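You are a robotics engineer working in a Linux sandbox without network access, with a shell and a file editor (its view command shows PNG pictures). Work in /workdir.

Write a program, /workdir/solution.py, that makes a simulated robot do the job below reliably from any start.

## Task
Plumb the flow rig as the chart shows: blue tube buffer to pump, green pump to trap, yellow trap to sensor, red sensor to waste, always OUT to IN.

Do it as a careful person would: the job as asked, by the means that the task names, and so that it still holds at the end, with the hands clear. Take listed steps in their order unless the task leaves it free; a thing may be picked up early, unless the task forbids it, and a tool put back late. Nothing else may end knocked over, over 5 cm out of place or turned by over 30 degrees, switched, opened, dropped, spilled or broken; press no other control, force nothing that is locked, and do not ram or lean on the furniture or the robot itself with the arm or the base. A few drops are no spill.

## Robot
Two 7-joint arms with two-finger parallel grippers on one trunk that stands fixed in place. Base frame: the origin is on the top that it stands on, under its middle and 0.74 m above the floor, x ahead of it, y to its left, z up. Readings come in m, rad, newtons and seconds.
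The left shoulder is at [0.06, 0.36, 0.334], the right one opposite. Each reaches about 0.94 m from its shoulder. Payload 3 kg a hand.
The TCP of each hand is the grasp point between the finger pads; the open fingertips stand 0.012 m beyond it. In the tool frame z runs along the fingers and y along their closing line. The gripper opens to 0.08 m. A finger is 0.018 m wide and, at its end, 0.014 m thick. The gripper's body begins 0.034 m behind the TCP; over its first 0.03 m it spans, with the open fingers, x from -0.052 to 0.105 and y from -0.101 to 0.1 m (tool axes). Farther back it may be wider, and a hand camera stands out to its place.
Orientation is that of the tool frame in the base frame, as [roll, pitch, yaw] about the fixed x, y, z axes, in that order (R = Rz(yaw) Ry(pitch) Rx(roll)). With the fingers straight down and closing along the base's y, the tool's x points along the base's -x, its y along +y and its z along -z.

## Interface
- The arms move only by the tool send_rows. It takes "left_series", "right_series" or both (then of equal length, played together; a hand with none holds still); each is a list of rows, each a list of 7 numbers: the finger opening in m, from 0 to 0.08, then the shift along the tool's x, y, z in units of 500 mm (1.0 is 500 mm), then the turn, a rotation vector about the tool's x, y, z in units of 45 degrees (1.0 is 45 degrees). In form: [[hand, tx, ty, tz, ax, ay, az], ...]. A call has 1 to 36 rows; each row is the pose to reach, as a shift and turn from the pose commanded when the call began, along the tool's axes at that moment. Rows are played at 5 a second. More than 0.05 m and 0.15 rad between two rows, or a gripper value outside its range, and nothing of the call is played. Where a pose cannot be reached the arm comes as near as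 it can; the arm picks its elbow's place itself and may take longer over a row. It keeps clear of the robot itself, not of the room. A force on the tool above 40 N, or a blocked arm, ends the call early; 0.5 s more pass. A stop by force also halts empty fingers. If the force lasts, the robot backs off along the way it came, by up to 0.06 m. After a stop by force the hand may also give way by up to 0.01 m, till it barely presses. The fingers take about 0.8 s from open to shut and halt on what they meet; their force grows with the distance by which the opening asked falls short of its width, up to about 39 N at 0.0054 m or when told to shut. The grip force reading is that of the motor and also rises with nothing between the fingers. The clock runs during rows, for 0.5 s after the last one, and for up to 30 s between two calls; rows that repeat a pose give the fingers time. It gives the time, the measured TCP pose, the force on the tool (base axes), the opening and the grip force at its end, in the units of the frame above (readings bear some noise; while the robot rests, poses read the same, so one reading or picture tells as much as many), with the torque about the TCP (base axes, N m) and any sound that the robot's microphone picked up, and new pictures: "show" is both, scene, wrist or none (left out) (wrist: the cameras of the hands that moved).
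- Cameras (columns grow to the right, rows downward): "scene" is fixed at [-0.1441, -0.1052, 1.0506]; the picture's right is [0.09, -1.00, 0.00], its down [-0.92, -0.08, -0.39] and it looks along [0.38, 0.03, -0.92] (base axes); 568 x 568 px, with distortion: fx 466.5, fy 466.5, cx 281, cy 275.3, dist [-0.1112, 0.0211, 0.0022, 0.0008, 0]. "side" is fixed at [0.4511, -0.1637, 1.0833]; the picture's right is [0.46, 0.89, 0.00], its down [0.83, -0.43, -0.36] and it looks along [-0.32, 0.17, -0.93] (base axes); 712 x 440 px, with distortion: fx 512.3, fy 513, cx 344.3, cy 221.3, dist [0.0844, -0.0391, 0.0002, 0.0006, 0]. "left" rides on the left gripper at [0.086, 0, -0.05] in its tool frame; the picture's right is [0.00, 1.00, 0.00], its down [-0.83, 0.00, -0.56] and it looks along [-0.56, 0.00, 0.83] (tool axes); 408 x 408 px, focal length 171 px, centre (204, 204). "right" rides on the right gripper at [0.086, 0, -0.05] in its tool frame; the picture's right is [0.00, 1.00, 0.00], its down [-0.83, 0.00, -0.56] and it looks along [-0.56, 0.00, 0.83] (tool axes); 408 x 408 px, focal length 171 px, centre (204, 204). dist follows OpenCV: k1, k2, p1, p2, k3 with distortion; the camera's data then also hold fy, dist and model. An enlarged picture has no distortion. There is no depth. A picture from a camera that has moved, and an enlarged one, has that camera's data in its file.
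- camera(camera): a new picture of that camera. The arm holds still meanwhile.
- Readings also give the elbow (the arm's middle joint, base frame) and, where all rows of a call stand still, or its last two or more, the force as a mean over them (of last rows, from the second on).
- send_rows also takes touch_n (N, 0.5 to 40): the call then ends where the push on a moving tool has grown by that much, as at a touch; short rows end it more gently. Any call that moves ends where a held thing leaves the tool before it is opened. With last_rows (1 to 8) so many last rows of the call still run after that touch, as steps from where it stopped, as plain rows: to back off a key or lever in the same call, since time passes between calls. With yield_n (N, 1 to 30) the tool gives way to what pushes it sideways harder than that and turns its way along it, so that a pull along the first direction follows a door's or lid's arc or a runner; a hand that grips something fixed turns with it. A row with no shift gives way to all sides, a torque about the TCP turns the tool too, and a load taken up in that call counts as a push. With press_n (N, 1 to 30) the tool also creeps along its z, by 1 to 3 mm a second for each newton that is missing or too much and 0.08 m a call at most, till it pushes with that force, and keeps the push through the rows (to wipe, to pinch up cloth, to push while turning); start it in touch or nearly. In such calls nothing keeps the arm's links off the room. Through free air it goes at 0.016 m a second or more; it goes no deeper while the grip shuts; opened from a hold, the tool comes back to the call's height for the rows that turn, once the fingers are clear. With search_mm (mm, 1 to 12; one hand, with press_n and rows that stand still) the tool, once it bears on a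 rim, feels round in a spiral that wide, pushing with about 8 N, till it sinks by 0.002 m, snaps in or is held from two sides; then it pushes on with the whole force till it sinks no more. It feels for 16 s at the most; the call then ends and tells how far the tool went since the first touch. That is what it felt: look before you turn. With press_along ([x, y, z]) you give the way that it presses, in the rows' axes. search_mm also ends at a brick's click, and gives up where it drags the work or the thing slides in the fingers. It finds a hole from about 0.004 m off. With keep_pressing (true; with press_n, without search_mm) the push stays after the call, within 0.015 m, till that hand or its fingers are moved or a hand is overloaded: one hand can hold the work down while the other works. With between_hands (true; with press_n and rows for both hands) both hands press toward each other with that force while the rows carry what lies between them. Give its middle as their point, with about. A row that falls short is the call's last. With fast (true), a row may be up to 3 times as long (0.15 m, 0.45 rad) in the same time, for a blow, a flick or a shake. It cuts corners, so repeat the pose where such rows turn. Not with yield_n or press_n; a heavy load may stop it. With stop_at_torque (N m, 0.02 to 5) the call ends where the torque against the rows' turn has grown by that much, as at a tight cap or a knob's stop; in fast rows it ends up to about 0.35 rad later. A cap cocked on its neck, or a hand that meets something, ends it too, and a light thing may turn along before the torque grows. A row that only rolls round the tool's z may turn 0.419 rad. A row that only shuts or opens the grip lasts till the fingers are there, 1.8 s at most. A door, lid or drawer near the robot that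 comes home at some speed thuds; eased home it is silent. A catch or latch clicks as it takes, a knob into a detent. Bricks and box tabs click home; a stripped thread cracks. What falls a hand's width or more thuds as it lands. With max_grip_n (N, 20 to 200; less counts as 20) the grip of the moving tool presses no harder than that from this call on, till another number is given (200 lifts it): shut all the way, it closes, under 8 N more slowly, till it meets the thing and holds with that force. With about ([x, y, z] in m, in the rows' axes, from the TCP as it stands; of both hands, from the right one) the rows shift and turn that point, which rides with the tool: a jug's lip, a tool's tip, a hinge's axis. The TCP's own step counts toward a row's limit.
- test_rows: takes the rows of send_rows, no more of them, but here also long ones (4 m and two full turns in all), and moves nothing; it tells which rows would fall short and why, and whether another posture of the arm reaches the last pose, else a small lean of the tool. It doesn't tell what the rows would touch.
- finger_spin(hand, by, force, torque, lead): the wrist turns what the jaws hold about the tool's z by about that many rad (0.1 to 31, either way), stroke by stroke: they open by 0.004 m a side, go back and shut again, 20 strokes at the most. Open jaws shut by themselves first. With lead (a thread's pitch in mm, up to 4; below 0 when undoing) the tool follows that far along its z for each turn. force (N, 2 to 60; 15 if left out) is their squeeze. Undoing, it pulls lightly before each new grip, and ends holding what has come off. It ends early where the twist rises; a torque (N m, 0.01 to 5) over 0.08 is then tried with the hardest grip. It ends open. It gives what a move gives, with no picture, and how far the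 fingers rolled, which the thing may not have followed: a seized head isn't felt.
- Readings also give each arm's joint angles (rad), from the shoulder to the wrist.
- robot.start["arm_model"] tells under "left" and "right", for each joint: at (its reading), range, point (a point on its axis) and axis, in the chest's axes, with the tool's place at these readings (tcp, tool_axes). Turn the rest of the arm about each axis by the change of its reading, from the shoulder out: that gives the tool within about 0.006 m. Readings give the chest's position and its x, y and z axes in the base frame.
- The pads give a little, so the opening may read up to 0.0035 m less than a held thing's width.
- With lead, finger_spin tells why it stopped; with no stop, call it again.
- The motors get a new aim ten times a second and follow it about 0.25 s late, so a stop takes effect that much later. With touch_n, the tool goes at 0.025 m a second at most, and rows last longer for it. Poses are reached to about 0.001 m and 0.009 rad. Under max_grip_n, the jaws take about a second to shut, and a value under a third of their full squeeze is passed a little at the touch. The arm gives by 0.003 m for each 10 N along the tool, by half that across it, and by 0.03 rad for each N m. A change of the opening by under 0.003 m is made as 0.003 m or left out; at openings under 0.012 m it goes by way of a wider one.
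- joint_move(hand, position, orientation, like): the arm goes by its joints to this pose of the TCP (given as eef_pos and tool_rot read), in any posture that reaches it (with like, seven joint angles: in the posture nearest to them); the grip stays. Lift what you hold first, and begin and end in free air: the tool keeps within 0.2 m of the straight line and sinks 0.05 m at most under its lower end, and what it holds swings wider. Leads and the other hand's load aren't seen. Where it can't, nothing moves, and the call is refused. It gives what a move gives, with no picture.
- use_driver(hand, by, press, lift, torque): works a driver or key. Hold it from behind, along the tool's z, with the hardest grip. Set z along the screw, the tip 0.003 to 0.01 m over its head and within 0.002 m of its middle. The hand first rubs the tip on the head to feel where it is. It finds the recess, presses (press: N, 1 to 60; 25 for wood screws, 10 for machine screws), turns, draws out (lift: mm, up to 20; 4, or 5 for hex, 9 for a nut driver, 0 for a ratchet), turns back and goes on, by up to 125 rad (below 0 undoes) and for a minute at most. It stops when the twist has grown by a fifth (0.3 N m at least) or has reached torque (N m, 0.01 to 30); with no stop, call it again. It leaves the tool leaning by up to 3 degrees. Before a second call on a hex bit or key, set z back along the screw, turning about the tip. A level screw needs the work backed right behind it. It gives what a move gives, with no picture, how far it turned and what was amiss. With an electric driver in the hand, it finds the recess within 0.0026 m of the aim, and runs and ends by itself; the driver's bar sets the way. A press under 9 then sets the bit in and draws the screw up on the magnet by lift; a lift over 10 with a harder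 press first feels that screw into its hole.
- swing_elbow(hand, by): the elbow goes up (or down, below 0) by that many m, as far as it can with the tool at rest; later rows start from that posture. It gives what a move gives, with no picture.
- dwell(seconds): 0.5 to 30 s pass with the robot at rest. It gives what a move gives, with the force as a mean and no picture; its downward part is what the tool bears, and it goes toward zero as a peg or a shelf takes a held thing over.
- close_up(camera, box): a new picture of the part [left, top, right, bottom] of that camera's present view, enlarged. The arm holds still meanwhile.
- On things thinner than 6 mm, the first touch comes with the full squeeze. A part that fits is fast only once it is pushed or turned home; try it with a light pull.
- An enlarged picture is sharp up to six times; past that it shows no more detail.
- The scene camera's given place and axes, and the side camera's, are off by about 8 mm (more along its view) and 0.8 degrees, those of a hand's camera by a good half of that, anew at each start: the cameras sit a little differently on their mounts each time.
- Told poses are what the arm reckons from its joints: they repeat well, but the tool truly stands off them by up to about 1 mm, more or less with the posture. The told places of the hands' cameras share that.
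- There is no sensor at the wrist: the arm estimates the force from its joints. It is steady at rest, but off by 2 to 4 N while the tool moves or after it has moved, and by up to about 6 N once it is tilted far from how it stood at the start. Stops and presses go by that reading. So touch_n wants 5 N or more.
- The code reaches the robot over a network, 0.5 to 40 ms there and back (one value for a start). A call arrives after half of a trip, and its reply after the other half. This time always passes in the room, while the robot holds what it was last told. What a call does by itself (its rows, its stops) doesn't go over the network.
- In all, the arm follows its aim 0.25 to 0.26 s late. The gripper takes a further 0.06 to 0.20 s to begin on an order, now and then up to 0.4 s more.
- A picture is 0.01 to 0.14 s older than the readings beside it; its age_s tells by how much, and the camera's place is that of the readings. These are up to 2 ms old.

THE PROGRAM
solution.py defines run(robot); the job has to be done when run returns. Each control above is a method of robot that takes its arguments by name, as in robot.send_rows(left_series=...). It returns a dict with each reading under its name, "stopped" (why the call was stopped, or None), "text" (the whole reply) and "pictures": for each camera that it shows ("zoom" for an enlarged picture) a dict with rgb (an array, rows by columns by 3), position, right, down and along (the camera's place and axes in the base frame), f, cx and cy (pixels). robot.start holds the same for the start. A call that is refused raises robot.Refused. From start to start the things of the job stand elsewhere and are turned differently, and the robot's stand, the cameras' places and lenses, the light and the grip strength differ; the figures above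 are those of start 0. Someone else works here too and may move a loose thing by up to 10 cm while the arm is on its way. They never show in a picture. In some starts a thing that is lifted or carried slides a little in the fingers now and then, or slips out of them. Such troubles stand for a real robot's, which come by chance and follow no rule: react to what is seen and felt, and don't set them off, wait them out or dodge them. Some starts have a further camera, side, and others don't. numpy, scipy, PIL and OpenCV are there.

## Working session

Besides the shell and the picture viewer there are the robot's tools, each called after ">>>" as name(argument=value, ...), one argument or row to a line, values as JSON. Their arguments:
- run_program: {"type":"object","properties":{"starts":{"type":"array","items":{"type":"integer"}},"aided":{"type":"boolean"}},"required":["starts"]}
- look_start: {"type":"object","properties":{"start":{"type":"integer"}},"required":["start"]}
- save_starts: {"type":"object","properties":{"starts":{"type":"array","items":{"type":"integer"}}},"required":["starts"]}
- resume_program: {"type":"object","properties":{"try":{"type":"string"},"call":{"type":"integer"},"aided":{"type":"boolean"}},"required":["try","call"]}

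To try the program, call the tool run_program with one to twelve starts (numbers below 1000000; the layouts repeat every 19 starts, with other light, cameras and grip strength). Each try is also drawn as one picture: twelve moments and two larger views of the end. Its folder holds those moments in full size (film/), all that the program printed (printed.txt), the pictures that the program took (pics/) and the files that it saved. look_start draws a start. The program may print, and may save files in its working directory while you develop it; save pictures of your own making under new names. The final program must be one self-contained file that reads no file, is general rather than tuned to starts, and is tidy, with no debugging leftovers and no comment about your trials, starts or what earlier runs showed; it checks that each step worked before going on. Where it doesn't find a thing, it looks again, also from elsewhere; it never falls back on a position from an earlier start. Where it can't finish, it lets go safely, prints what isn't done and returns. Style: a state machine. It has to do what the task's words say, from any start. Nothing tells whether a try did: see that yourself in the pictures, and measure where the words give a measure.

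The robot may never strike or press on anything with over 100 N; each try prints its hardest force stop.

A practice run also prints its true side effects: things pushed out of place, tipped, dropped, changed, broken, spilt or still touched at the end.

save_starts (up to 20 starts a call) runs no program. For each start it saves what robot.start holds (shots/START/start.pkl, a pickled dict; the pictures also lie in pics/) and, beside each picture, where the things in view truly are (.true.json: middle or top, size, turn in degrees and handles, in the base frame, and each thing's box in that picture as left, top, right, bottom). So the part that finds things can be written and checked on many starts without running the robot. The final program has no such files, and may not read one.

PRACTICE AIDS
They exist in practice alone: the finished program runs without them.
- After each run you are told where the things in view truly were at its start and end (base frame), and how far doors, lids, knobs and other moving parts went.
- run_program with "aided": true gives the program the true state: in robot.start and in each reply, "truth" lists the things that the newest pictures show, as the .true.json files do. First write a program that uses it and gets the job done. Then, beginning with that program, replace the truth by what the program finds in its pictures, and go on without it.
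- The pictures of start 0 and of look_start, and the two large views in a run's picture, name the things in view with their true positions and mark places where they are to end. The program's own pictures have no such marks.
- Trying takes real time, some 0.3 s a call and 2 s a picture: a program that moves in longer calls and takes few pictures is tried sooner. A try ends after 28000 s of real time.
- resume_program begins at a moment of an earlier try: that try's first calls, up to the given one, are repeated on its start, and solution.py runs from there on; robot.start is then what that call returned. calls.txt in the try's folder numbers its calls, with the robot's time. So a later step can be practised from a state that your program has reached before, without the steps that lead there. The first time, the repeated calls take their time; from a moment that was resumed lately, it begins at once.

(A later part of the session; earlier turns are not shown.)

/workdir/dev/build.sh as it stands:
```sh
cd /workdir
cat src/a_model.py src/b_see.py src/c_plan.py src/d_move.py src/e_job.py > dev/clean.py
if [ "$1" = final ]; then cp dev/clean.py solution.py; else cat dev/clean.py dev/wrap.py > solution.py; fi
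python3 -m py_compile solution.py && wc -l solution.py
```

```bash
cd /workdir; cat src/a_model.py src/d_move.py
```

```text
"""Plumb the flow rig: join each module's OUT to the next one's IN with the tube of its colour.

The program is a state machine (class Plumber). Each hand's camera is first calibrated on the
rig's ports. The last two tubes are then stowed in the sidings, the free table to either side of
the rig, so that they won't lie under the loops of the first two. Then, tube by tube, each
connector is looked for, measured from three sides, gripped by its collar (after being laid out
afresh if it lies badly), carried to its port and pressed in until it snaps.
Lengths are in metres and angles in degrees, in the base frame unless a comment says otherwise.
"""
import contextlib
import itertools
from dataclasses import dataclass, field, replace

import cv2
import numpy as np
from scipy.optimize import least_squares
from scipy.spatial.transform import Rotation

# The job: the colour of each tube, the module whose OUT it leaves and the one whose IN it enters.
JOB = (("blue", "BUFFER", "PUMP"), ("green", "PUMP", "TRAP"),
       ("yellow", "TRAP", "SENSOR"), ("red", "SENSOR", "WASTE"))

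# The build of the rig. Its frame: x into the panel, y along it to the left, z up from the table.
MODULES = ("BUFFER", "TRAP", "PUMP", "SENSOR", "WASTE")
MODULE_PITCH, MODULE_WIDTH, MODULE_DEPTH, MODULE_HEIGHT = 0.112, 0.096, 0.095, 0.085
MODULE_TOPS = {"BUFFER": (0.031, 0.19), "TRAP": (0.0185, 0.14), "PUMP": (0.031, 0.11),
               "SENSOR": (0.036, 0.098), "WASTE": (0.031, 0.19)}  # radius and height
PORT_OFFSETS = {"IN": 0.026, "OUT": -0.026}  # a module's only port is in its middle
PORT_HEIGHT, PORT_HOLE, PORT_RING = 0.047, 0.0034, 0.0082
BAND_HEIGHT = 0.0745

# A connector along its axis, from its middle: (rear, front, radius) of each part.
COLLAR, RELIEF, NOSE = (-0.013, 0.011, 0.0065), (-0.021, -0.013, 0.0035), (0.011, 0.021, 0.003)
TUBE_RADIUS, TUBE_LENGTH = 0.0023, 0.36

# Paints after white balance: hue, its tolerance, and the saturations of "none" and "all".
PAINTS = {"blue": (226, 14, 0.20, 0.48), "green": (132, 30, 0.12, 0.32),
          "yellow": (46, 18, 0.30, 0.58), "red": (0, 20, 0.26, 0.54)}

# The sidings: their middle (the left one's), where they begin, and how near the walls let a hand.
SIDING_MIDDLE, SIDING_CORNER, WALLS = np.array([0.44, 0.46, 0.0]), (0.29, 0.31), 0.635

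UP = np.array([0.0, 0.0, 1.0])
CIRCLE = np.array([[np.cos(turn), np.sin(turn)] for turn in np.radians(np.arange(0, 360, 12))])


def unit(vector):
    return vector / np.linalg.norm(vector, axis=-1, keepdims=True)


def wrap(angle):
    return (angle + 180.0) % 360.0 - 180.0


def grid(*ranges):
    """All combinations of the values in the ranges, along a new last axis."""
    return np.stack(np.meshgrid(*ranges, indexing="ij"), axis=-1)


def attitude(yaw=0.0, pitch=0.0, roll=0.0):
    """The axes (as columns) of a thing that points along +x, turned left, nose up and rolled."""
    return Rotation.from_euler("ZYX", [yaw, -pitch, roll], degrees=True).as_matrix()


def tool_axes(yaw=0.0, tilt=0.0, roll=0.0):
    """Fingers down and the camera behind them; a positive tilt points the fingers forward."""
    return attitude(yaw, tilt, roll) @ np.diag([-1.0, 1.0, -1.0])


def in_siding(points):
    return (points[..., 0] > SIDING_CORNER[0]) & (np.abs(points[..., 1]) > SIDING_CORNER[1])


def heading_of(direction):
    return np.degrees(np.arctan2(direction[1], direction[0]))


def pitch_of(direction):
    return np.degrees(np.arcsin(np.clip(direction[2], -1.0, 1.0)))


@dataclass(frozen=True)
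class Port:
    """A port of the rig and the colour that belongs in it."""
    colour: str
    module: str
    kind: str

    def __str__(self):
        return f"{self.colour} tube in {self.module} {self.kind}"

    @property
    def partner(self):
        """The port for the tube's other end."""
        return next(port for port in PORTS if port.colour == self.colour and port != self)


PORTS = [Port(colour, module, kind) for colour, source, sink in JOB
         for module, kind in ((source, "OUT"), (sink, "IN"))]


@dataclass
class Pose:
    position: np.ndarray
    axes: np.ndarray

    def __matmul__(self, other):
        return Pose(self.place(other.position), self.axes @ other.axes)

    def place(self, points):
        return self.position + np.asarray(points) @ self.axes.T

    def inverse(self):
        return Pose(-self.position @ self.axes, self.axes.T)

    def shifted(self, shift):
        return Pose(self.position + shift, self.axes)

    def drawn_back(self, distance):
        return self.shifted(-distance * self.axes[:, 2])

    def at_height(self, z):
        return self.shifted((z - self.position[2]) * UP)

    def is_near(self, other, distance, turn):
        return (np.linalg.norm(self.position - other.position) < distance
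                and np.abs(self.axes - other.axes).max() < np.radians(turn))

    def towards(self, goal, step, turn=0.12):
        """Poses on the straight way to the goal, at most step (m) and turn (rad) apart."""
        shift = goal.position - self.position
        twist = Rotation.from_matrix(self.axes.T @ goal.axes).as_rotvec()
        count = int(max(np.linalg.norm(shift) / step, np.linalg.norm(twist) / turn)) + 1
        return [Pose(self.position + part * shift,
                     self.axes @ Rotation.from_rotvec(part * twist).as_matrix())
                for part in np.arange(1, count + 1) / count]


@dataclass
class Connector:
    centre: np.ndarray
    axis: np.ndarray  # from the tube to the nose
    quality: float = 1.0

    def at(self, along):
        return self.centre + np.multiply.outer(along, self.axis)

    def rims(self, rear, front, radius):
        """Points round the two ends of a cylinder on the connector's axis."""
        side = unit(np.cross(self.axis, UP + [1e-3, 0.0, 0.0]))
        ring = CIRCLE @ np.array([side, np.cross(self.axis, side)])
        return (self.at([rear, front])[:, None] + radius * ring).reshape(-1, 3)


class Rig:
    """Where the rig stands: the middle of its panel's foot, and its turn."""

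    def __init__(self, x, y, z, yaw):
        self.pose = np.array([x, y, z, yaw])
        self.origin, self.yaw, self.axes = self.pose[:3], yaw, attitude(yaw)
        self.inward = self.axes[:, 0]

    def to_base(self, points):
        return self.origin + np.asarray(points) @ self.axes.T

    def to_rig(self, points):
        return (np.asarray(points) - self.origin) @ self.axes

    @staticmethod
    def module_y(module):
        return MODULE_PITCH * ((len(MODULES) - 1) / 2 - MODULES.index(module))

    @classmethod
    def port_y(cls, port):
        paired = sum(other.module == port.module for other in PORTS) > 1
        return cls.module_y(port.module) + paired * PORT_OFFSETS[port.kind]

    def mouth(self, port):
        return self.to_base([0.0, self.port_y(port), PORT_HEIGHT])

    def outward(self, port):
        """The way along the panel from the port's partner to the port."""
        return np.sign(self.port_y(port) - self.port_y(port.partner)) * self.axes[:, 1]

    def seat(self, port):
        """A connector that is home in this port."""
        return Connector(self.mouth(port) - COLLAR[1] * self.inward, self.inward)

    def clearance(self, points, plugged):
        """The least distance of the points from the rig and from the plugged connectors."""
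        half = self.module_y(MODULES[0]) + MODULE_PITCH / 2
        reach = (COLLAR[1] - RELIEF[0]) / 2
        # Upright blocks: middle x and y, half length and width, a radius round that, and height.
        blocks = [(MODULE_DEPTH / 2, 0.0, MODULE_DEPTH / 2, half, 0.0, MODULE_HEIGHT)]
        blocks += [(0.046, self.module_y(module), 0.0, 0.0, radius, height)
                   for module, (radius, height) in MODULE_TOPS.items()]
        blocks += [(-reach, self.port_y(port), reach, COLLAR[2], 0.0, PORT_HEIGHT + COLLAR[2])
                   for port in plugged]
        blocks, local = np.array(blocks), self.to_rig(points)[:, None]
        beside = np.maximum(np.abs(local[..., :2] - blocks[:, :2]) - blocks[:, 2:4], 0.0)
        beside = np.maximum(np.linalg.norm(beside, axis=-1) - blocks[:, 4], 0.0)
        return float(np.hypot(beside, np.maximum(local[..., 2] - blocks[:, 5], 0.0)).min())


# ---------------------------------------------------------------------------------------------
# Moving
# ---------------------------------------------------------------------------------------------

CAMERA_PLACE = np.array([0.086, 0.0, -0.05])
CAMERA_AXES = np.array([[0.0, 1.0, 0.0], [-0.827, 0.0, -0.563], [-0.563, 0.0, 0.827]])
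CAMERA_FOCAL, CAMERA_SIZE = 171.0, 408
PARK_JOINTS = [0.95, -0.26, -1.25, 1.9, -0.25, 1.4, -0.3]  # the shoulder turned out of the way
TRAVEL_HEIGHTS = (0.076, 0.11, 0.14, 0.18, 0.22)


class Setback(Exception):
    """A step didn't work; the message says how."""


class Arm:
    """One arm with its hand and camera. side is +1 for the left arm and -1 for the right."""

    def __init__(self, robot, readings, name, side):
        self.robot, self.readings, self.name, self.side = robot, readings, name, side
        self.opening = min(readings[name + "_width"], 0.08)
        self.mount, self.white, self.rig = np.zeros(6), None, None
        self.park_pose = self.mirrored(0.46, 0.48, 0.55)
        self.heard, self.heard_pop = "", False
        self.trail, self.pull = [], np.zeros(3)  # poses passed; the force of the last catch

    @property
    def pose(self):
        turn = Rotation.from_euler("xyz", self.readings[self.name + "_tool_rot"])
        return Pose(np.array(self.readings[self.name + "_eef_pos"]), turn.as_matrix())

    @property
    def width(self):
        return self.readings[self.name + "_width"]

    @property
    def beside(self):
        """Whether the hand is over its siding."""
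        return bool(in_siding(self.pose.position))

    @property
    def twisted(self):
        """Whether upper arm or forearm has crept round so far that it may run out of travel."""
        joints = self.readings[self.name + "_joint angles"]
        return abs(joints[2]) > 0.6 or abs(joints[4]) > 1.5

    def mirrored(self, x, y, z, tilt=0.0, yaw=0.0):
        """The pose that is to this arm what the given one is to the left arm."""
        return Pose(np.array([x, y * self.side, z]), tool_axes(yaw * self.side, tilt))

    def ready_pose(self, beside):
        return self.mirrored(*(SIDING_MIDDLE[:2] if beside else (0.25, -0.02)), 0.29)

    def note(self, reply):
        self.readings.update(reply)
        self.heard = str(reply.get("heard", ""))
        self.heard_pop |= "pop" in self.heard
        return reply

    def series(self, poses):
        back, rows = self.pose.inverse(), []
        for pose in poses:
            local = back @ pose
            turn = Rotation.from_matrix(local.axes).as_rotvec() / (np.pi / 4)
            among_tubes = self.opening == 0.08 and pose.position[2] < 0.1  # don't spread there
            opening = min(self.width, 0.08) if among_tubes else self.opening
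            rows.append([float(value) for value in (opening, *local.position / 0.5, *turn)])
        return {self.name + "_series": rows}

    def send(self, poses, **options):
        reply = self.note(self.robot.send_rows(**self.series(poses), **options))
        self.trail += poses if self.miss(poses[-1]) < 0.01 else [self.pose]
        return reply

    def path(self, goals, step):
        return [pose for start, goal in zip((self.pose, *goals), goals)
                for pose in start.towards(goal, step)]

    def move(self, *goals, step=0.04):
        """Go through free air from goal to goal and come to rest at the last."""
        poses = self.path(goals, step) + [goals[-1]] * 2
        for first in range(0, len(poses), 36):
            stopped = self.send(poses[first:first + 36])["stopped"]
            if stopped:
                raise Setback(stopped)

    def is_pulled(self, limit):
        self.pull = np.array(self.readings[self.name + "_contact_force"])
        return np.linalg.norm(self.pull) > limit

    def haul(self, goals, limit, retreat):
        """Draw a tube slowly from goal to goal, and tell whether it came along.

        If it catches, the hand goes back the way it came, by retreat (m) at most."""
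        poses, passed = self.path(goals, 0.02), [self.pose]
        if self.is_pulled(limit + 3.0):
            return False
        while poses:
            stopped = self.send(poses[:36], touch_n=limit)["stopped"]
            count = np.argmin([self.miss(pose) for pose in poses[:36]]) + 1 if stopped else 36
            passed += poses[:count]
            if stopped and "as much as was asked" not in stopped:
                raise Setback(stopped)
            if self.is_pulled(limit - 1.5 if stopped else limit + 3.0):
                self.move(*passed[-2::-1][:round(retreat / 0.02)], step=0.02)
                return False
            poses = self.path(poses[count:], 0.025)
        self.move(goals[-1])
        return True

    def retrace(self, height):
        """Go back the way the hand came, leaving out its dips, till it is that high."""
        poses = [pose for pose in reversed(self.trail) if pose.position[2] > 0.07]
        lower = list(itertools.takewhile(lambda pose: pose.position[2] < height, poses))
        if len(lower) < len(poses):
            self.set_opening(0.02)
            self.move(*poses[:len(lower) + 1])

    def raise_whole(self, height):
        """Turn the whole arm about its shoulder, till the hand is that high; the wrist rests."""
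        outward = unit((self.pose.position - SHOULDER * [1, self.side, 1]) * [1, 1, 0])
        poses = [about_shoulder(self.side, pitch=turn * outward[0], roll=turn * outward[1])
                 @ self.pose for turn in range(0, 60, 4)]
        self.move(*[pose for pose in poses if pose.position[2] < height])

    def miss(self, goal):
        """How far the fingertips and the hand are from where they should be."""
        probes = np.array([[0.0, 0.0, 0.0], [0.0, 0.1, -0.03], [0.1, 0.0, -0.05]])
        return np.linalg.norm(self.pose.place(probes) - goal.place(probes), axis=1).max()

    def feel_to(self, *goals):
        """Go slowly from goal to goal, ending at a touch. Returns how far short the hand is."""
        poses = self.path(goals, max(0.005, self.miss(goals[-1]) / 30)) + [goals[-1]]
        self.send(poses[:36], touch_n=7.0)
        return np.linalg.norm(self.pose.position - goals[-1].position)

    def push(self, poses, direction, force=30, **options):
        """Go through the poses while pushing firmly that way. Returns whether something snapped."""
        along = (direction @ self.pose.axes).tolist()
        self.send(poses, press_n=force, press_along=along, **options)
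        return "snap" in self.heard

    def set_opening(self, opening):
        self.opening = opening
        self.send([self.pose] * 2)

    def can_reach(self, *poses):
        return "fall short" not in self.robot.test_rows(**self.series(poses))["text"]

    def swing_to(self, pose, joints=None):
        """Go by the joints to a high pose, into a posture like the given one or with the elbow up."""
        x, y, _ = pose.drawn_back(WRIST_BACK).position * [1, self.side, 1] - SHOULDER
        bearing, yaw = float(np.arctan2(-y, x)), np.radians(heading_of(-pose.axes[:, 0]))
        joints = joints or [bearing, -0.3, 0.0, 2.5, 0.0, 0.95, bearing + self.side * float(yaw)]
        turn, self.trail = Rotation.from_matrix(pose.axes).as_euler("xyz"), []
        reply = self.note(self.robot.joint_move(hand=self.name, position=pose.position.tolist(),
                                                orientation=turn.tolist(), like=joints))
        if reply["stopped"] or self.miss(pose) > 0.02:
            raise Setback(reply["stopped"] or f"the {self.name} arm fell short")

    def look(self, points=None):
        """A picture from this hand's camera, enlarged about the points if any are given."""
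        if points is None:
            picture = self.note(self.robot.camera(camera=self.name))["pictures"][self.name]
        else:
            local = self.pose.inverse().place(points) - CAMERA_PLACE - self.mount[:3]
            local = local @ CAMERA_AXES.T
            pixels = CAMERA_SIZE / 2 + CAMERA_FOCAL * local[:, :2] / np.maximum(local[:, 2:], 0.02)
            pixels = np.clip(pixels, 0, CAMERA_SIZE)
            half = max(np.ptp(pixels, axis=0).max(), CAMERA_SIZE / 6) / 2
            middle = np.clip((pixels.min(0) + pixels.max(0)) / 2, half, CAMERA_SIZE - half)
            box = [int(value) for value in (*(middle - half), *(middle + half))]
            picture = self.note(self.robot.close_up(camera=self.name, box=box))["pictures"]["zoom"]
        if self.white is None:
            self.white = white_of(picture)
        return View(picture, self.pose.axes, self.mount, self.white)


def around(point, reach, height=0.0):
    """The corners of a box about a point."""
    return point + grid([-reach, reach], [-reach, reach], [-height, height]).reshape(-1, 3)
```

```bash
cd /workdir; cat src/c_plan.py
```

```text
# ---------------------------------------------------------------------------------------------
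# Planning grips
# ---------------------------------------------------------------------------------------------

PLUG_SPOT = -0.007  # where along a connector it is held for plugging
MOST_LEAN = 36.0
SHOULDER = np.array([0.06, 0.36, 0.334])  # the left one
HOVER = 0.04
PAD_HALF, PAD_TIP, PAD_THICKNESS = 0.009, 0.012, 0.014
STIFF_LENGTH = 0.06  # so much tube turns with the hand; the rest trails like a rope
WRIST_BACK = 0.21  # from the tool's point to the wrist
# Level shifts, forward and sideways, at which the fingers may come down beside a hanging tube.
SIDESTEPS = grid(0.008 * np.arange(-4, 5), 0.006 * np.arange(-5, 6), [0.0]).reshape(-1, 3)

# Points on the underside of the hand's body, its sensor box, its camera and the wrist (tool axes).
_ACROSS = np.linspace(-0.1, 0.1, 21)
_ROUND = np.array([attitude(yaw)[:, 0] for yaw in range(0, 360, 30)])
HAND_BODY = np.concatenate([points.reshape(-1, 3) for points in (
    grid([-0.019, 0.0, 0.019], _ACROSS, [-0.034]), grid([-0.03, 0.03], _ACROSS[::2], [-0.07]),
    grid([-0.052], [-0.016, 0.0, 0.016], [-0.049, -0.086]),
    grid([0.0975], [-0.02, 0.0, 0.02], [-0.055]), grid([0.074, 0.109], [-0.02, 0.02], [-0.07]),
    0.045 * _ROUND - 0.107 * UP, 0.055 * _ROUND - 0.16 * UP, 0.075 * _ROUND - WRIST_BACK * UP)])


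def hand_points(pose, opening):
    sides = np.array([-1.0, 1.0])
    faces = np.outer(sides, opening / 2 + np.array([0, PAD_THICKNESS])).ravel()
    tips = grid(PAD_HALF * sides, faces, [PAD_TIP, -0.005])
    roots = grid(0.011 * sides, sides * (opening / 2 + 0.026), [-0.03])
    return pose.place(np.concatenate([tips.reshape(-1, 3), roots.reshape(-1, 3), HAND_BODY]))


def lowest_height(axes):
    """The height of the tool's point at which the fingertips just clear the table."""
    return PAD_TIP * abs(axes[2, 2]) + PAD_HALF * abs(axes[2, 0]) + 0.0008


def trunk_gap(pose, side):
    """How much room the trunk leaves the wrist of the arm on that side, up to what is ample."""
    x, y, _ = pose.drawn_back(WRIST_BACK).position
    return min(x + 0.6 * max(abs(side * y + 0.03) - 0.05, 0.0), 0.15)


def about_shoulder(side, **turn):
    """The move that turns things about the shoulder on that side."""
    shoulder = Pose(SHOULDER * [1, side, 1], np.eye(3))
    return shoulder @ Pose(np.zeros(3), attitude(**turn)) @ shoulder.inverse()


def to_siding(side):
    """An arm works in its siding as it does before the rig, but a quarter turn further out."""
    return about_shoulder(side, yaw=90.0 * side)


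def strain(pose, side):
    """The cost of a pose near the limits of the arm on that side; infinite well beyond them."""
    if in_siding(pose.position):
        if side * pose.position[1] < 0.0 or np.abs(pose.place(HAND_BODY)[:, :2]).max() > WALLS:
            return np.inf
        pose = to_siding(side).inverse() @ pose
    wrist, hand = (pose.drawn_back(back).position * [1, side, 1] for back in (WRIST_BACK, 0.11))
    yaw = side * heading_of(-pose.axes[:, 0])
    leeway = min(np.linalg.norm((wrist - SHOULDER)[:2]) - 0.26,  # the elbow folds no further
                 np.linalg.norm((hand - SHOULDER * [1, -1, 1])[:2]) - 0.195,  # the other arm's foot
                 np.linalg.norm(hand[:2]) - 0.13,  # the trunk
                 wrist[0] + 0.4 * wrist[1] - 0.0018 * yaw - 0.02)  # the hand turns no further
    if leeway < -0.04:
        return np.inf
    return (60.0 * max(0.025 - leeway, 0.0) + 15.0 * (0.15 - trunk_gap(pose, side))
            + 0.015 * max(abs(yaw) - 35.0, 0.0))


def intrusion(points, radii, half_x, half_y, bottom):
    """How far balls at these points (tool axes) reach into a box that comes down to bottom."""
    x, y, z = np.moveaxis(points, -1, 0)
    inside = np.minimum.reduce([half_x - np.abs(x), half_y - np.abs(y), bottom - z]) + radii
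    return inside.max(axis=-1, initial=0.0)


@dataclass
class Grip:
    """A way to take hold of a connector, or of its tube at the distance -spot behind it."""
    port: Port
    connector: Connector
    spot: float
    point: np.ndarray
    pose: Pose
    opening: float
    held: Pose  # of the connector in the tool's frame, once the jaws have turned it into line
    cost: float = 0.0
    fit_to_plug: bool = False
    presses: int = 0
    sidestep: np.ndarray = field(default_factory=lambda: np.zeros(3))

    @property
    def crest(self):
        """The height at which the fingertips pass over what is to be gripped."""
        return self.point[2] + (COLLAR[2] if self.on_collar else RELIEF[2]) + 0.0015

    @property
    def way_in(self):
        """Poses that lead down at the sidestep, level to above the grip, and down to it."""
        rise = self.crest + lowest_height(self.pose.axes) - self.pose.position[2]
        near = self.pose.drawn_back(rise / -self.pose.axes[2, 2])
        slide = [near.shifted(self.sidestep), near] if self.sidestep.any() else []
        return [self.pose.drawn_back(HOVER).shifted(self.sidestep), *slide, self.pose]

    @property
    def on_collar(self):
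        return self.spot > RELIEF[0]

    @property
    def trailing(self):
        """The length of tube that trails between the stiff piece in the hand and the connector."""
        return max(-self.spot - STIFF_LENGTH, 0.0)

    @property
    def facing(self):
        """Whether the nose points away from the camera, as it must for plugging."""
        return self.held.axes[0, 0] < 0

    @property
    def lean(self):
        """How far the fingers point toward the nose; that keeps the hand off the rig's bottles."""
        return pitch_of(self.held.axes[:, 0])

    @property
    def by_the_rim(self):
        """Whether the collar has slid so far forward that a push would pull it from the jaws."""
        return self.held.inverse().position[0] < COLLAR[0] - 0.003

    @property
    def widths(self):
        """The least and the most that the jaws read when they hold this and nothing else."""
        return 0.009 if self.on_collar else 0.0015, 0.0135 if self.spot > -0.03 else 0.0075


def make_grip(port, connector, spot, point, way, yaw, tilt, lift):
    """The grip at a point where connector or tube runs along way, the hand turned by yaw."""
    axes = tool_axes(yaw, tilt)
    pose = Pose(np.r_[point[:2], max(point[2] + lift, lowest_height(axes))], axes)
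    heading = yaw if abs(wrap(yaw - heading_of(way))) < 90 else yaw + 180
    lying = Pose(point, attitude(heading, pitch_of(way) if spot > RELIEF[0] else 0.0))
    skew = np.radians(wrap(heading - heading_of(way)))
    width = 2 * COLLAR[2] if spot > RELIEF[0] - PAD_HALF else 2 * RELIEF[2]
    opening = width / np.cos(skew) + 2 * PAD_HALF * abs(np.tan(skew)) + 0.008
    held = pose.inverse() @ lying.shifted(-spot * lying.axes[:, 0])
    return Grip(port, connector, spot, point, pose, opening, held, 1.4 * abs(skew))


def plan_way_in(grip, cloud, rig, plugged):
    """Choose the grip's sidestep. Returns the cost of the tubes that the hand meets on its way.

    A tube that hangs well above the connector is nudged aside by the fingers' outsides."""
    points, radii = grip.pose.inverse().place(cloud[:, :3]), cloud[:, 3]
    fingers = np.array([PAD_HALF + 0.001, grip.opening / 2 + PAD_THICKNESS + 0.001, PAD_TIP])
    body = max(intrusion(points, radii, 0.02, 0.1, -0.034),
               intrusion(points - [0.092, 0.0, 0.0], radii, 0.02, 0.02, -0.055))
    lying = cloud[:, 2] < grip.crest + 0.005
    tips = intrusion(points[lying], radii[lying], *fingers)
    cost = 30 * min(body, 0.03) + 1500 * min(tips, 0.004)
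    hanging = ~lying & (np.abs(points[:, :2]).max(axis=1) < 0.065)
    shifts = SIDESTEPS @ attitude(heading_of(-grip.pose.axes[:, 0])).T
    met = intrusion(points[hanging] - (shifts @ grip.pose.axes)[:, None], radii[hanging] + 0.001,
                    *fingers)
    nudges = np.linalg.norm(shifts, axis=1)
    price = 100 + 4000 * max(rig.to_rig(grip.point)[0] + 0.075, 0.0)  # dear where tubes begin
    costs = 1500 * np.minimum(met, 0.008) + (price + 6000 * nudges) * nudges
    for index in np.argsort(costs)[:12]:
        grip.sidestep = shifts[index]
        if all(rig.clearance(hand_points(pose, grip.opening), plugged) > 0.003
               for pose in grip.way_in[:-1]):
            return cost + costs[index]
    return np.inf


def room_at_port(grip, rig):
    """How far the hand stays off the rig when it pushes the connector home; 0 if it can't."""
    if not grip.facing or abs(grip.spot - PLUG_SPOT) > 0.004 or grip.lean > MOST_LEAN:
        return 0.0
    home = Pose(rig.seat(grip.port).centre, rig.axes) @ grip.held.inverse()
    return rig.clearance(home.place(HAND_BODY), ())


def winding_risk(point, port, clouds, rig, plugged):
    """The tube that would be lost to detours if it were lifted here, inside other tubes' loops.

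    It passes under such a loop, so it gets wound round it when it is carried out over it."""
    own, risk = [rig.port_y(end) for end in (port, port.partner)], 0.0
    for other in plugged:
        low, high = sorted(rig.port_y(end) for end in (other, other.partner))
        apart = max(low - max(own), min(own) - high)
        if other.kind == "IN" and other.partner in plugged and apart > 0.0:
            cloud = clouds[other.colour]
            abreast = cloud[np.abs(cloud[:, 1] - point[1]) < 0.01, 0]
            if abreast.min() < point[0] if len(abreast) else low < rig.to_rig(point)[1] < high:
                risk += apart
    return risk


def grips_at(connector, spot, point, way, port, cloud, rig, plugged):
    """Every grip at one place that keeps the hand off the rig, with its cost."""
    manners = [(tilt, 0.007) for tilt in (-28.0, -15.0, 0.0, 13.0)]  # tilt and lift
    skews = (-45, -30, -15, 0, 15, 30, 45)
    if spot > RELIEF[0]:
        manners += [(tilt, 0.009) for tilt in (7.0, 18.0, 22.0, 26.0, 30.0)] + [(0.0, 0.0103)]
        skews = range(-40, 41, 10)
    for flip, skew, (tilt, lift) in itertools.product((0, 180), skews, manners):
        yaw = wrap(heading_of(way) + flip + skew)
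        if abs(yaw) > 115:
            continue
        grip = make_grip(port, connector, spot, point, way, yaw, tilt, lift)
        room = rig.clearance(hand_points(grip.pose, grip.opening), plugged)
        if room < 0.003:
            continue
        spare = room_at_port(grip, rig) if lift < 0.01 else 0.0
        grip.fit_to_plug = spare > 0.004 and (spot == PLUG_SPOT or abs(skew) < 15)
        grip.cost += plan_way_in(grip, cloud, rig, plugged) + 0.06 * max(abs(skew) - 30, 0)
        grip.cost += 100 * max(0.007 - room, 0) + 0.004 * abs(tilt - 13.0) + (lift > 0.01)
        grip.cost += 40 * abs(spot - PLUG_SPOT) if grip.on_collar else 2.0 - 15 * spot
        grip.cost += 12 * grip.trailing + 0.08 * max(grip.lean - 27.0, 0.0)
        grip.cost += 60 * max(0.0075 - spare, 0.0) * grip.fit_to_plug
        grip.cost += (1.5 if grip.trailing else 3.5) * (not grip.facing)
        yield grip


def line_behind(connector, cloud):
    """(spot, point, way to the nose) along a connector and the tube behind it."""
    spots = (0.017, 0.011, 0.005, -0.001, PLUG_SPOT, -0.0105, -0.016, -0.021)
    return ([(spot, connector.at(spot), connector.axis) for spot in spots]
            + [(-distance, point, way) for distance, point, way in trace_tube(connector, cloud)])


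def line_from(anchor, colour, clouds):
    """The same along a tube from its other end, as far as it meets no other tube."""
    others = np.concatenate([cloud for name, cloud in clouds.items() if name != colour])
    line = []
    for distance, point, way in trace_tube(anchor, clouds[colour], TUBE_LENGTH - 0.07):
        if np.linalg.norm(others[:, :2] - point[:2], axis=1).min(initial=1.0) < 0.005:
            break
        line.append((distance - TUBE_LENGTH, point, -way))
    return line


def possible_grips(connector, line, port, clouds, rig, plugged):
    """The grips along a line that leads to this connector."""
    own = clouds[port.colour]
    others = [cloud for colour, cloud in clouds.items() if colour != port.colour]
    for spot, point, way in line:
        if -0.25 < spot < COLLAR[1]:
            near = np.array([place for along, place, _ in line if abs(along - spot) < 0.06])
            apart = np.linalg.norm((own[:, None, :3] - near) * [1, 1, 0.3], axis=2).min(axis=1)
            cloud = np.concatenate([own[apart > 0.007], *others])
            yield from grips_at(connector, spot, point, way, port, cloud, rig, plugged)
```

```bash
cd /workdir; sh dev/build.sh; cat dev/sum.py; cat dev/sh.py; cat dev/sub.py
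```

```text
1939 solution.py
import sys,re
import numpy as np
run=sys.argv[1]; a=int(sys.argv[2]) if len(sys.argv)>2 else 0; b=int(sys.argv[3]) if len(sys.argv)>3 else 1e9
n=0; st=''; line=''; out=[]; view=0; first=True
def nums(s): return [float(x) for x in re.findall(r'-?\d+\.?\d*',s)]
for l in open(f'runs/{run}/dev.txt'):
    m=re.match(r'\s+#(\d+)',l)
    if m: n=int(m[1])
    if not a<=n<=b: continue
    if l[0]!=' ':
        w=l.split(); st=w[0] if w else st
        if st in('SURVEY','FOLLOW_TUBE'): line+=f"\n#{n} {w[1][0]}:{w[4][:4]}{w[5][0]} {w[6][0]}{' FOLLOW'*(st!='SURVEY')}"; first=True
        elif st in('INSPECT','RESEAT','RECOVER','FINISH'): line+=f' [{st}]'
        elif st in('STOW','FETCH'): line+=' '+st
        elif st=='PRESS': line+=' P'
        elif st=='LAY_OUT': line+=' L'
    elif m and ' view ' in l:
        view=int(l.split()[-1])
        if st in('SURVEY','FOLLOW_TUBE') and first: line+=f' v{view}'; first=False
        if st=='AIM': line+=f' aim{view}'
    elif l.startswith('  conn'): v=nums(l); line+=f" c({v[0]*1000:.0f},{v[1]*1000:.0f},{v[2]*1000:.0f} h{v[3]:.0f} p{v[4]:.0f} q{v[5]*100:.0f})"
    elif l.startswith('  grip'): v=nums(l); line+=f" G(y{v[3]:.0f} t{v[4]:.0f} s{v[6]*1000:.0f} ${v[8]:.1f}{' plug' if 'plug' in l else ''}{' side%.0f,%.0f'%tuple(v[9:11]) if any(v[9:11]) else ''})"
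    elif l.startswith('  end'): v=nums(l); line+=f"->{v[0]*1000:.0f},{v[1]*1000:.0f}"
    elif l.startswith('  SETBACK'): line+=' !'+re.sub(r'stopped in row \d+ \(\w+ hand\): ','',l[10:].strip())[:32]
    elif l.startswith('      held'): line+=' None' if 'held None' in l else ''
    elif l.startswith('      fit') and st=='HOVER': v=nums(l); line+='' if v[-1]>0.6 and np.hypot(*v[:2])<3 else f' moved{v[:2]}q{v[-1]}'
    elif m:
        if st=='TAKE' and 'touch_n' in l and 'stopped' in l: line+=' touch'
        if st=='TAKE' and 'touch_n' in prev and ' w' not in line[line.rfind(' G('):]: line+=f" w{float(re.search(r' w (\S+)',l)[1])*1000:.1f}"
        if st=='LAY_OUT' and 'touch_n' in l: v=nums(l.split(' p ')[1]); line=line[:line.rfind(' L')+2]+''.join(re.findall(r' <[^>]*>',line[line.rfind(' L'):]))+f"({v[0]*1000:.0f},{v[1]*1000:.0f},{v[2]*1000:.0f} y{v[3]:.0f} t{v[4]:.0f})"
        h=re.search(r'heard: ([^|]*)',l)
        if h: line+=f" <{h[1].strip()}@{n}>"
    if m: prev=l
print(line)
import sys,re
f=f'runs/{sys.argv[1]}/dev.txt'; a=int(sys.argv[2]); b=int(sys.argv[3]); mode=sys.argv[4] if len(sys.argv)>4 else ''
n=0;st=''
for l in open(f):
    l=l.rstrip(); m=re.match(r'\s+#(\d+)',l)
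    if m: n=int(m[1])
    if l and not l.startswith(" "): st=l.split()[0]
    if not a<=n<=b: continue
    if 'cpu' in l or l.startswith(('CHOOSE_','HOVER','SURVEY')): continue
    if m and 'view' in l and st not in('AIM','SEEK','HOVER'): continue
    if m and 'view' not in l and st in('SEEK','SURVEY','INSPECT','FIND_THE_RIG') and 'short' not in l and 'stopped' not in l and 'heard' not in l and 'f' not in mode: continue
    if 'test no' in l and 't' not in mode: continue
    l=re.sub(r' +',' ',l).replace('hand out of reach, approached as far as the arm can','SHORT').replace('the commanded pose is now the measured one','').replace(' tube in','').replace("(the readings are from after the stop)",'').replace('send ','').replace("['touch_n']",'T').replace("['press_n']",'P').replace('tool went since the first touch','went')
    l=re.sub(r'(stops so far|hardest press)[^|]*','',l); l=re.sub(r' ey \S+','',l); l=l if 'q' in mode else re.sub(r' q \[[^]]*\]','',l)
    print(l[:250])
def sub(f,a,b):
    f=f if '/' in f else 'src/'+{'a':'a_model','b':'b_see','c':'c_plan','d':'d_move','e':'e_job'}[f]+'.py'
    s=open(f).read(); assert s.count(a)==1,(f,a,s.count(a)); open(f,'w').write(s.replace(a,b))
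```

>>> run_program(
  starts=[0,1],
  aided=true,
)

```text
start 0: the program ran to its end; ended at 682 s after 460 calls; force stops 0; side effects: none; picture: runs/035_start0/film.png
truly, at the start (base frame, m): yellow tube middle [0.148, 0.188, 0.003]; yellow connector middle [0.249, 0.223, 0.007], turned -84.0 degrees; yellow connector middle [0.254, 0.173, 0.007], turned -84.0 degrees; red tube middle [0.149, 0.017, 0.003]; red connector middle [0.247, 0.064, 0.007], turned -75.0 degrees; red connector middle [0.253, 0.018, 0.007], turned -75.0 degrees; blue tube middle [0.14, -0.062, 0.003]; blue connector middle [0.248, -0.047, 0.007], turned -92.0 degrees; blue connector middle [0.239, -0.093, 0.007], turned -94.0 degrees; green tube middle [0.035, -0.101, 0.004]; green connector middle [0.134, -0.059, 0.007], turned -80.0 degrees; green connector middle [0.141, -0.112, 0.007], turned -82.0 degrees; plumbing chart middle [0.519, 0.045, 0.133], turned -86.0 degrees
truly, at the end (base frame, m): yellow tube middle [0.178, 0.005, 0.022]; yellow connector middle [0.269, 0.086, 0.047], turned -90.0 degrees; yellow connector middle [0.269, -0.086, 0.047], turned -90.0 degrees; red tube middle [0.171, -0.184, 0.022]; red connector middle [0.269, -0.138, 0.047], turned -90.0 degrees; red connector middle [0.269, -0.224, 0.047], turned -89.0 degrees; blue tube middle [0.18, 0.124, 0.024]; blue connector middle [0.269, 0.224, 0.047], turned -90.0 degrees; blue connector middle [0.269, 0.026, 0.047], turned -90.0 degrees; green tube middle [0.175, 0.056, 0.025]; green connector middle [0.269, 0.138, 0.047], turned -90.0 degrees; green connector middle [0.269, -0.026, 0.047], turned -90.0 degrees
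All four tubes are plugged in.
0:svtP 1:svtP 2:svtP 3:svtLvtP 4:svsvtFP 5:tSsvtPRI 6:svtPI 7:svtSsvtFP

start 1: the program ran to its end; ended at 701 s after 477 calls; force stops 0; side effects: none; picture: runs/035_start1/film.png
truly, at the start (base frame, m): yellow tube middle [0.069, 0.117, 0.004]; yellow connector middle [0.142, 0.193, 0.007], turned -60.0 degrees; yellow connector middle [0.17, 0.155, 0.007], turned -57.0 degrees; red tube middle [0.132, 0.077, 0.003]; red connector middle [0.232, 0.041, 0.007], turned -123.0 degrees; red connector middle [0.204, -0.001, 0.007], turned -123.0 degrees; blue tube middle [0.156, -0.051, 0.003]; blue connector middle [0.26, -0.076, 0.007], turned -117.0 degrees; blue connector middle [0.237, -0.121, 0.007], turned -117.0 degrees; green tube middle [0.113, -0.227, 0.003]; green connector middle [0.215, -0.199, 0.007], turned -88.0 degrees; green connector middle [0.217, -0.249, 0.007], turned -88.0 degrees; plumbing chart middle [0.517, -0.031, 0.133], turned -88.0 degrees
truly, at the end (base frame, m): yellow tube middle [0.178, 0.005, 0.022]; yellow connector middle [0.269, 0.086, 0.047], turned -90.0 degrees; yellow connector middle [0.269, -0.086, 0.047], turned -91.0 degrees; red tube middle [0.171, -0.183, 0.022]; red connector middle [0.269, -0.138, 0.047], turned -90.0 degrees; red connector middle [0.269, -0.224, 0.047], turned -91.0 degrees; blue tube middle [0.18, 0.125, 0.024]; blue connector middle [0.269, 0.224, 0.047], turned -90.0 degrees; blue connector middle [0.269, 0.026, 0.047], turned -89.0 degrees; green tube middle [0.175, 0.056, 0.025]; green connector middle [0.269, 0.138, 0.047], turned -90.0 degrees; green connector middle [0.269, -0.026, 0.047], turned -90.0 degrees
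All four tubes are plugged in.
0:svtP 1:svtP 2:svtP 3:svtLsvtP 4:svsvtFP 5:tSsvtP 6:svtLsvtPI 7:svtSsvtFP
```

View /workdir/runs/035_start1/film.png

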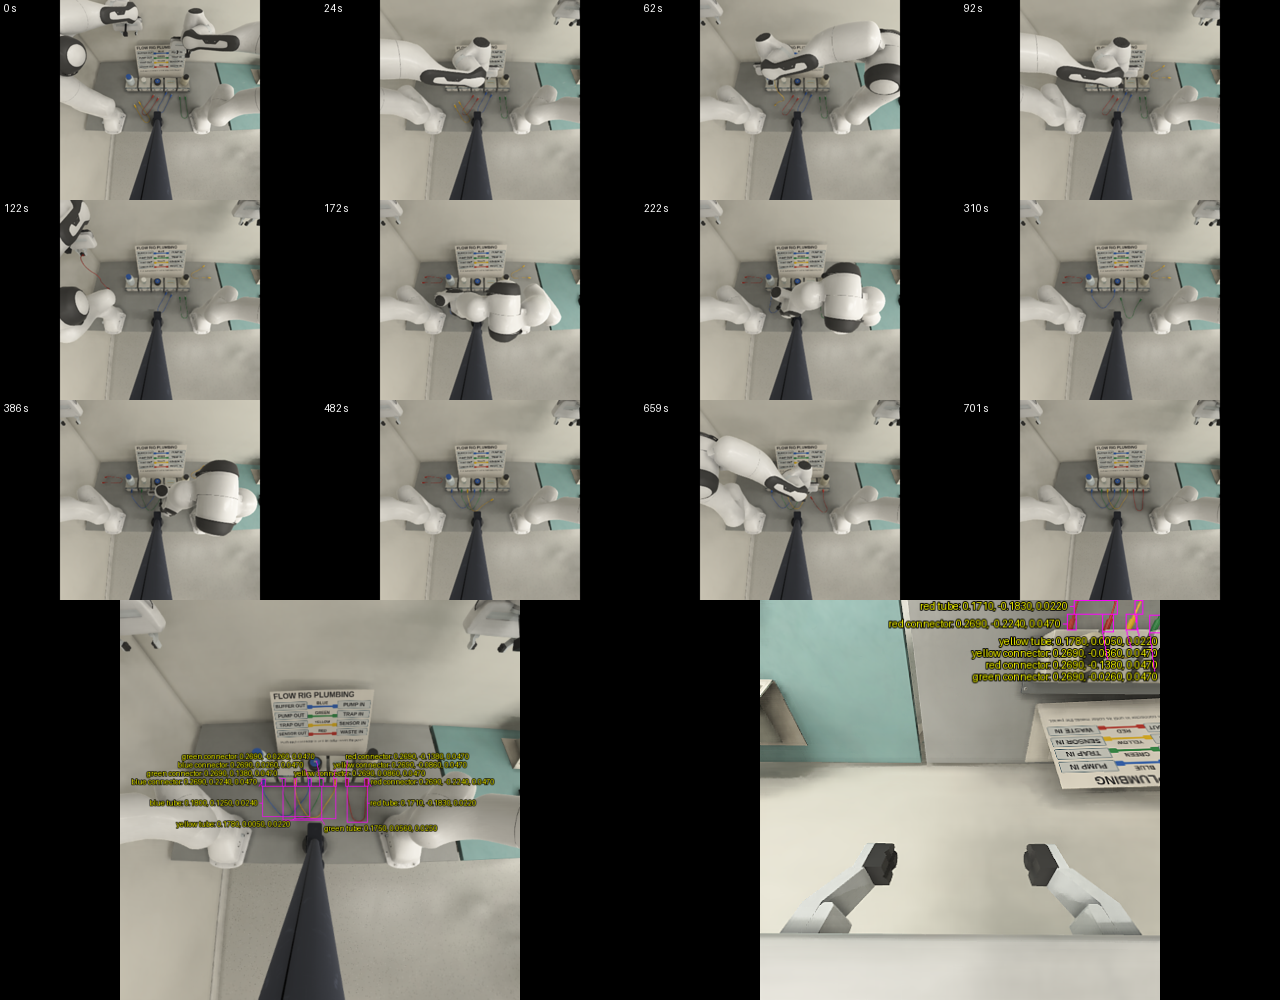

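```bash
cd /workdir; cp -r src src_035; python3 dev/sum.py 035_start0; python3 dev/sum.py 035_start1
```

```text
#40 y:TRAPO r v11 c(252,222,6 h5 p0 q93) c(256,172,6 h5 p0 q93) G(y5 t26 s-11 $1.2 plug) w11.6 STOW
#76 r:WASTI l v16 c(247,64,6 h15 p0 q94) c(254,18,6 h16 p0 q94) G(y16 t26 s-11 $0.2 plug) w11.6 STOW
#117 b:BUFFO r v21 c(248,-48,6 h-2 p0 q91) c(240,-94,6 h-4 p0 q91) G(y-2 t26 s-7 $0.1 plug) w11.6 aim25 P <snap@139>
#148 b:PUMPI r v27 c(198,-36,6 h-59 p0 q90) G(y-49 t18 s-7 $0.5 plug) w11.8 aim31 P <snap@172>
#181 g:TRAPI r v33 c(173,83,14 h30 p0 q93) G(y30 t7 s5 $2.1) w11.6 L(227,120,17 y-1 t8)->221,120
#205 g:TRAPI r v37 c(223,118,7 h6 p-3 q93) G(y6 t13 s-7 $0.0 plug) w11.6 aim41 P <snap@230>
#236 g:PUMPO r v43 c(154,-63,6 h-73 p0 q92) G(y-43 t13 s-7 $2.4 plug) w11.8 aim47 P <snap@272>
#285 y:TRAPO r v49 c(521,-503,6 h-69 p0 q88) c(429,-508,10 h-82 p-24 q86) G(y-69 t13 s-7 $0.0 plug) w11.6 FETCH aim53 P <snap@314>
#324 y:SENSI l v55 c(198,-108,10 h-51 p-22 q90) G(y-21 t7 s-7 $0.9 plug) w11.4 aim59 P <snap@348>
#361 r:WASTI l v61 c(432,512,10 h96 p-22 q93) c(329,498,6 h118 p0 q92) G(y96 t-0 s-7 $0.1 plug) w11.8 FETCH aim65 P <snap@392>
#398 r:SENSO l v67 c(246,-144,6 h17 p0 q93) G(y-3 t30 s-7 $0.8 plug) w11.6 aim71 P <snap@422> [INSPECT] [RESEAT] [INSPECT] [FINISH]

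#40 y:TRAPO r v11 c(142,192,6 h30 p0 q94) c(170,155,7 h32 p-3 q94) G(y32 t13 s-7 $1.0 plug) w11.5 STOW
#76 r:WASTI l v16 c(205,-1,6 h-33 p0 q91) c(232,41,6 h-34 p0 q90) G(y-33 t13 s-7 $0.0) w11.5 STOW
#115 b:BUFFO r v21 c(237,-121,6 h-27 p0 q90) c(260,-77,6 h-27 p0 q89) G(y-7 t30 s-7 $1.1 plug) w11.3 aim25 P <snap@137>
#146 b:PUMPI r v27 c(203,83,6 h-44 p0 q89) G(y-34 t13 s-7 $0.4 plug) w11.5 aim31 P <snap@170>
#183 g:TRAPI l v33 c(216,-199,6 h2 p0 q93) c(218,-249,6 h1 p0 q93) G(y2 t-0 s-7 $1.7) w11.5 L(198,-30,14 y-0 t0)->205,-30
#215 g:TRAPI r v38 c(208,-31,6 h15 p0 q94) G(y15 t13 s-7 $0.0 plug) w11.5 aim42 P <snap@239>
#245 g:PUMPO r v44 c(183,-67,6 h-64 p0 q91) G(y-54 t18 s-7 $1.1 plug) w11.7 aim48 P <snap@281>
#294 y:TRAPO r v50 c(569,-476,6 h-49 p0 q88) c(429,-510,9 h-87 p-17 q85) G(y-39 t18 s-7 $0.7 plug) w11.5 FETCH aim54 P <snap@323>
#333 y:SENSI l v56 c(200,-128,10 h-56 p-18 q91) G(y-36 t7 s-7 $0.5 plug) w11.5 aim60 P <snap@357>
#370 r:WASTI l v62 c(373,524,6 h94 p0 q95) c(433,509,9 h94 p-16 q95) G(y94 t7 s-7 $0.1 plug) w11.5 FETCH aim66 P <snap@401>
#407 r:SENSO l v68 c(256,-140,6 h12 p0 q94) G(y2 t30 s-16 $2.8) w11.3 L(190,-134,23 y0 t20)->205,-135
#438 r:SENSO l v73 c(220,-121,6 h29 p0 q92) G(y29 t7 s-7 $0.5 plug) w11.5 aim77 P <snap@462> [INSPECT] [FINISH]
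```

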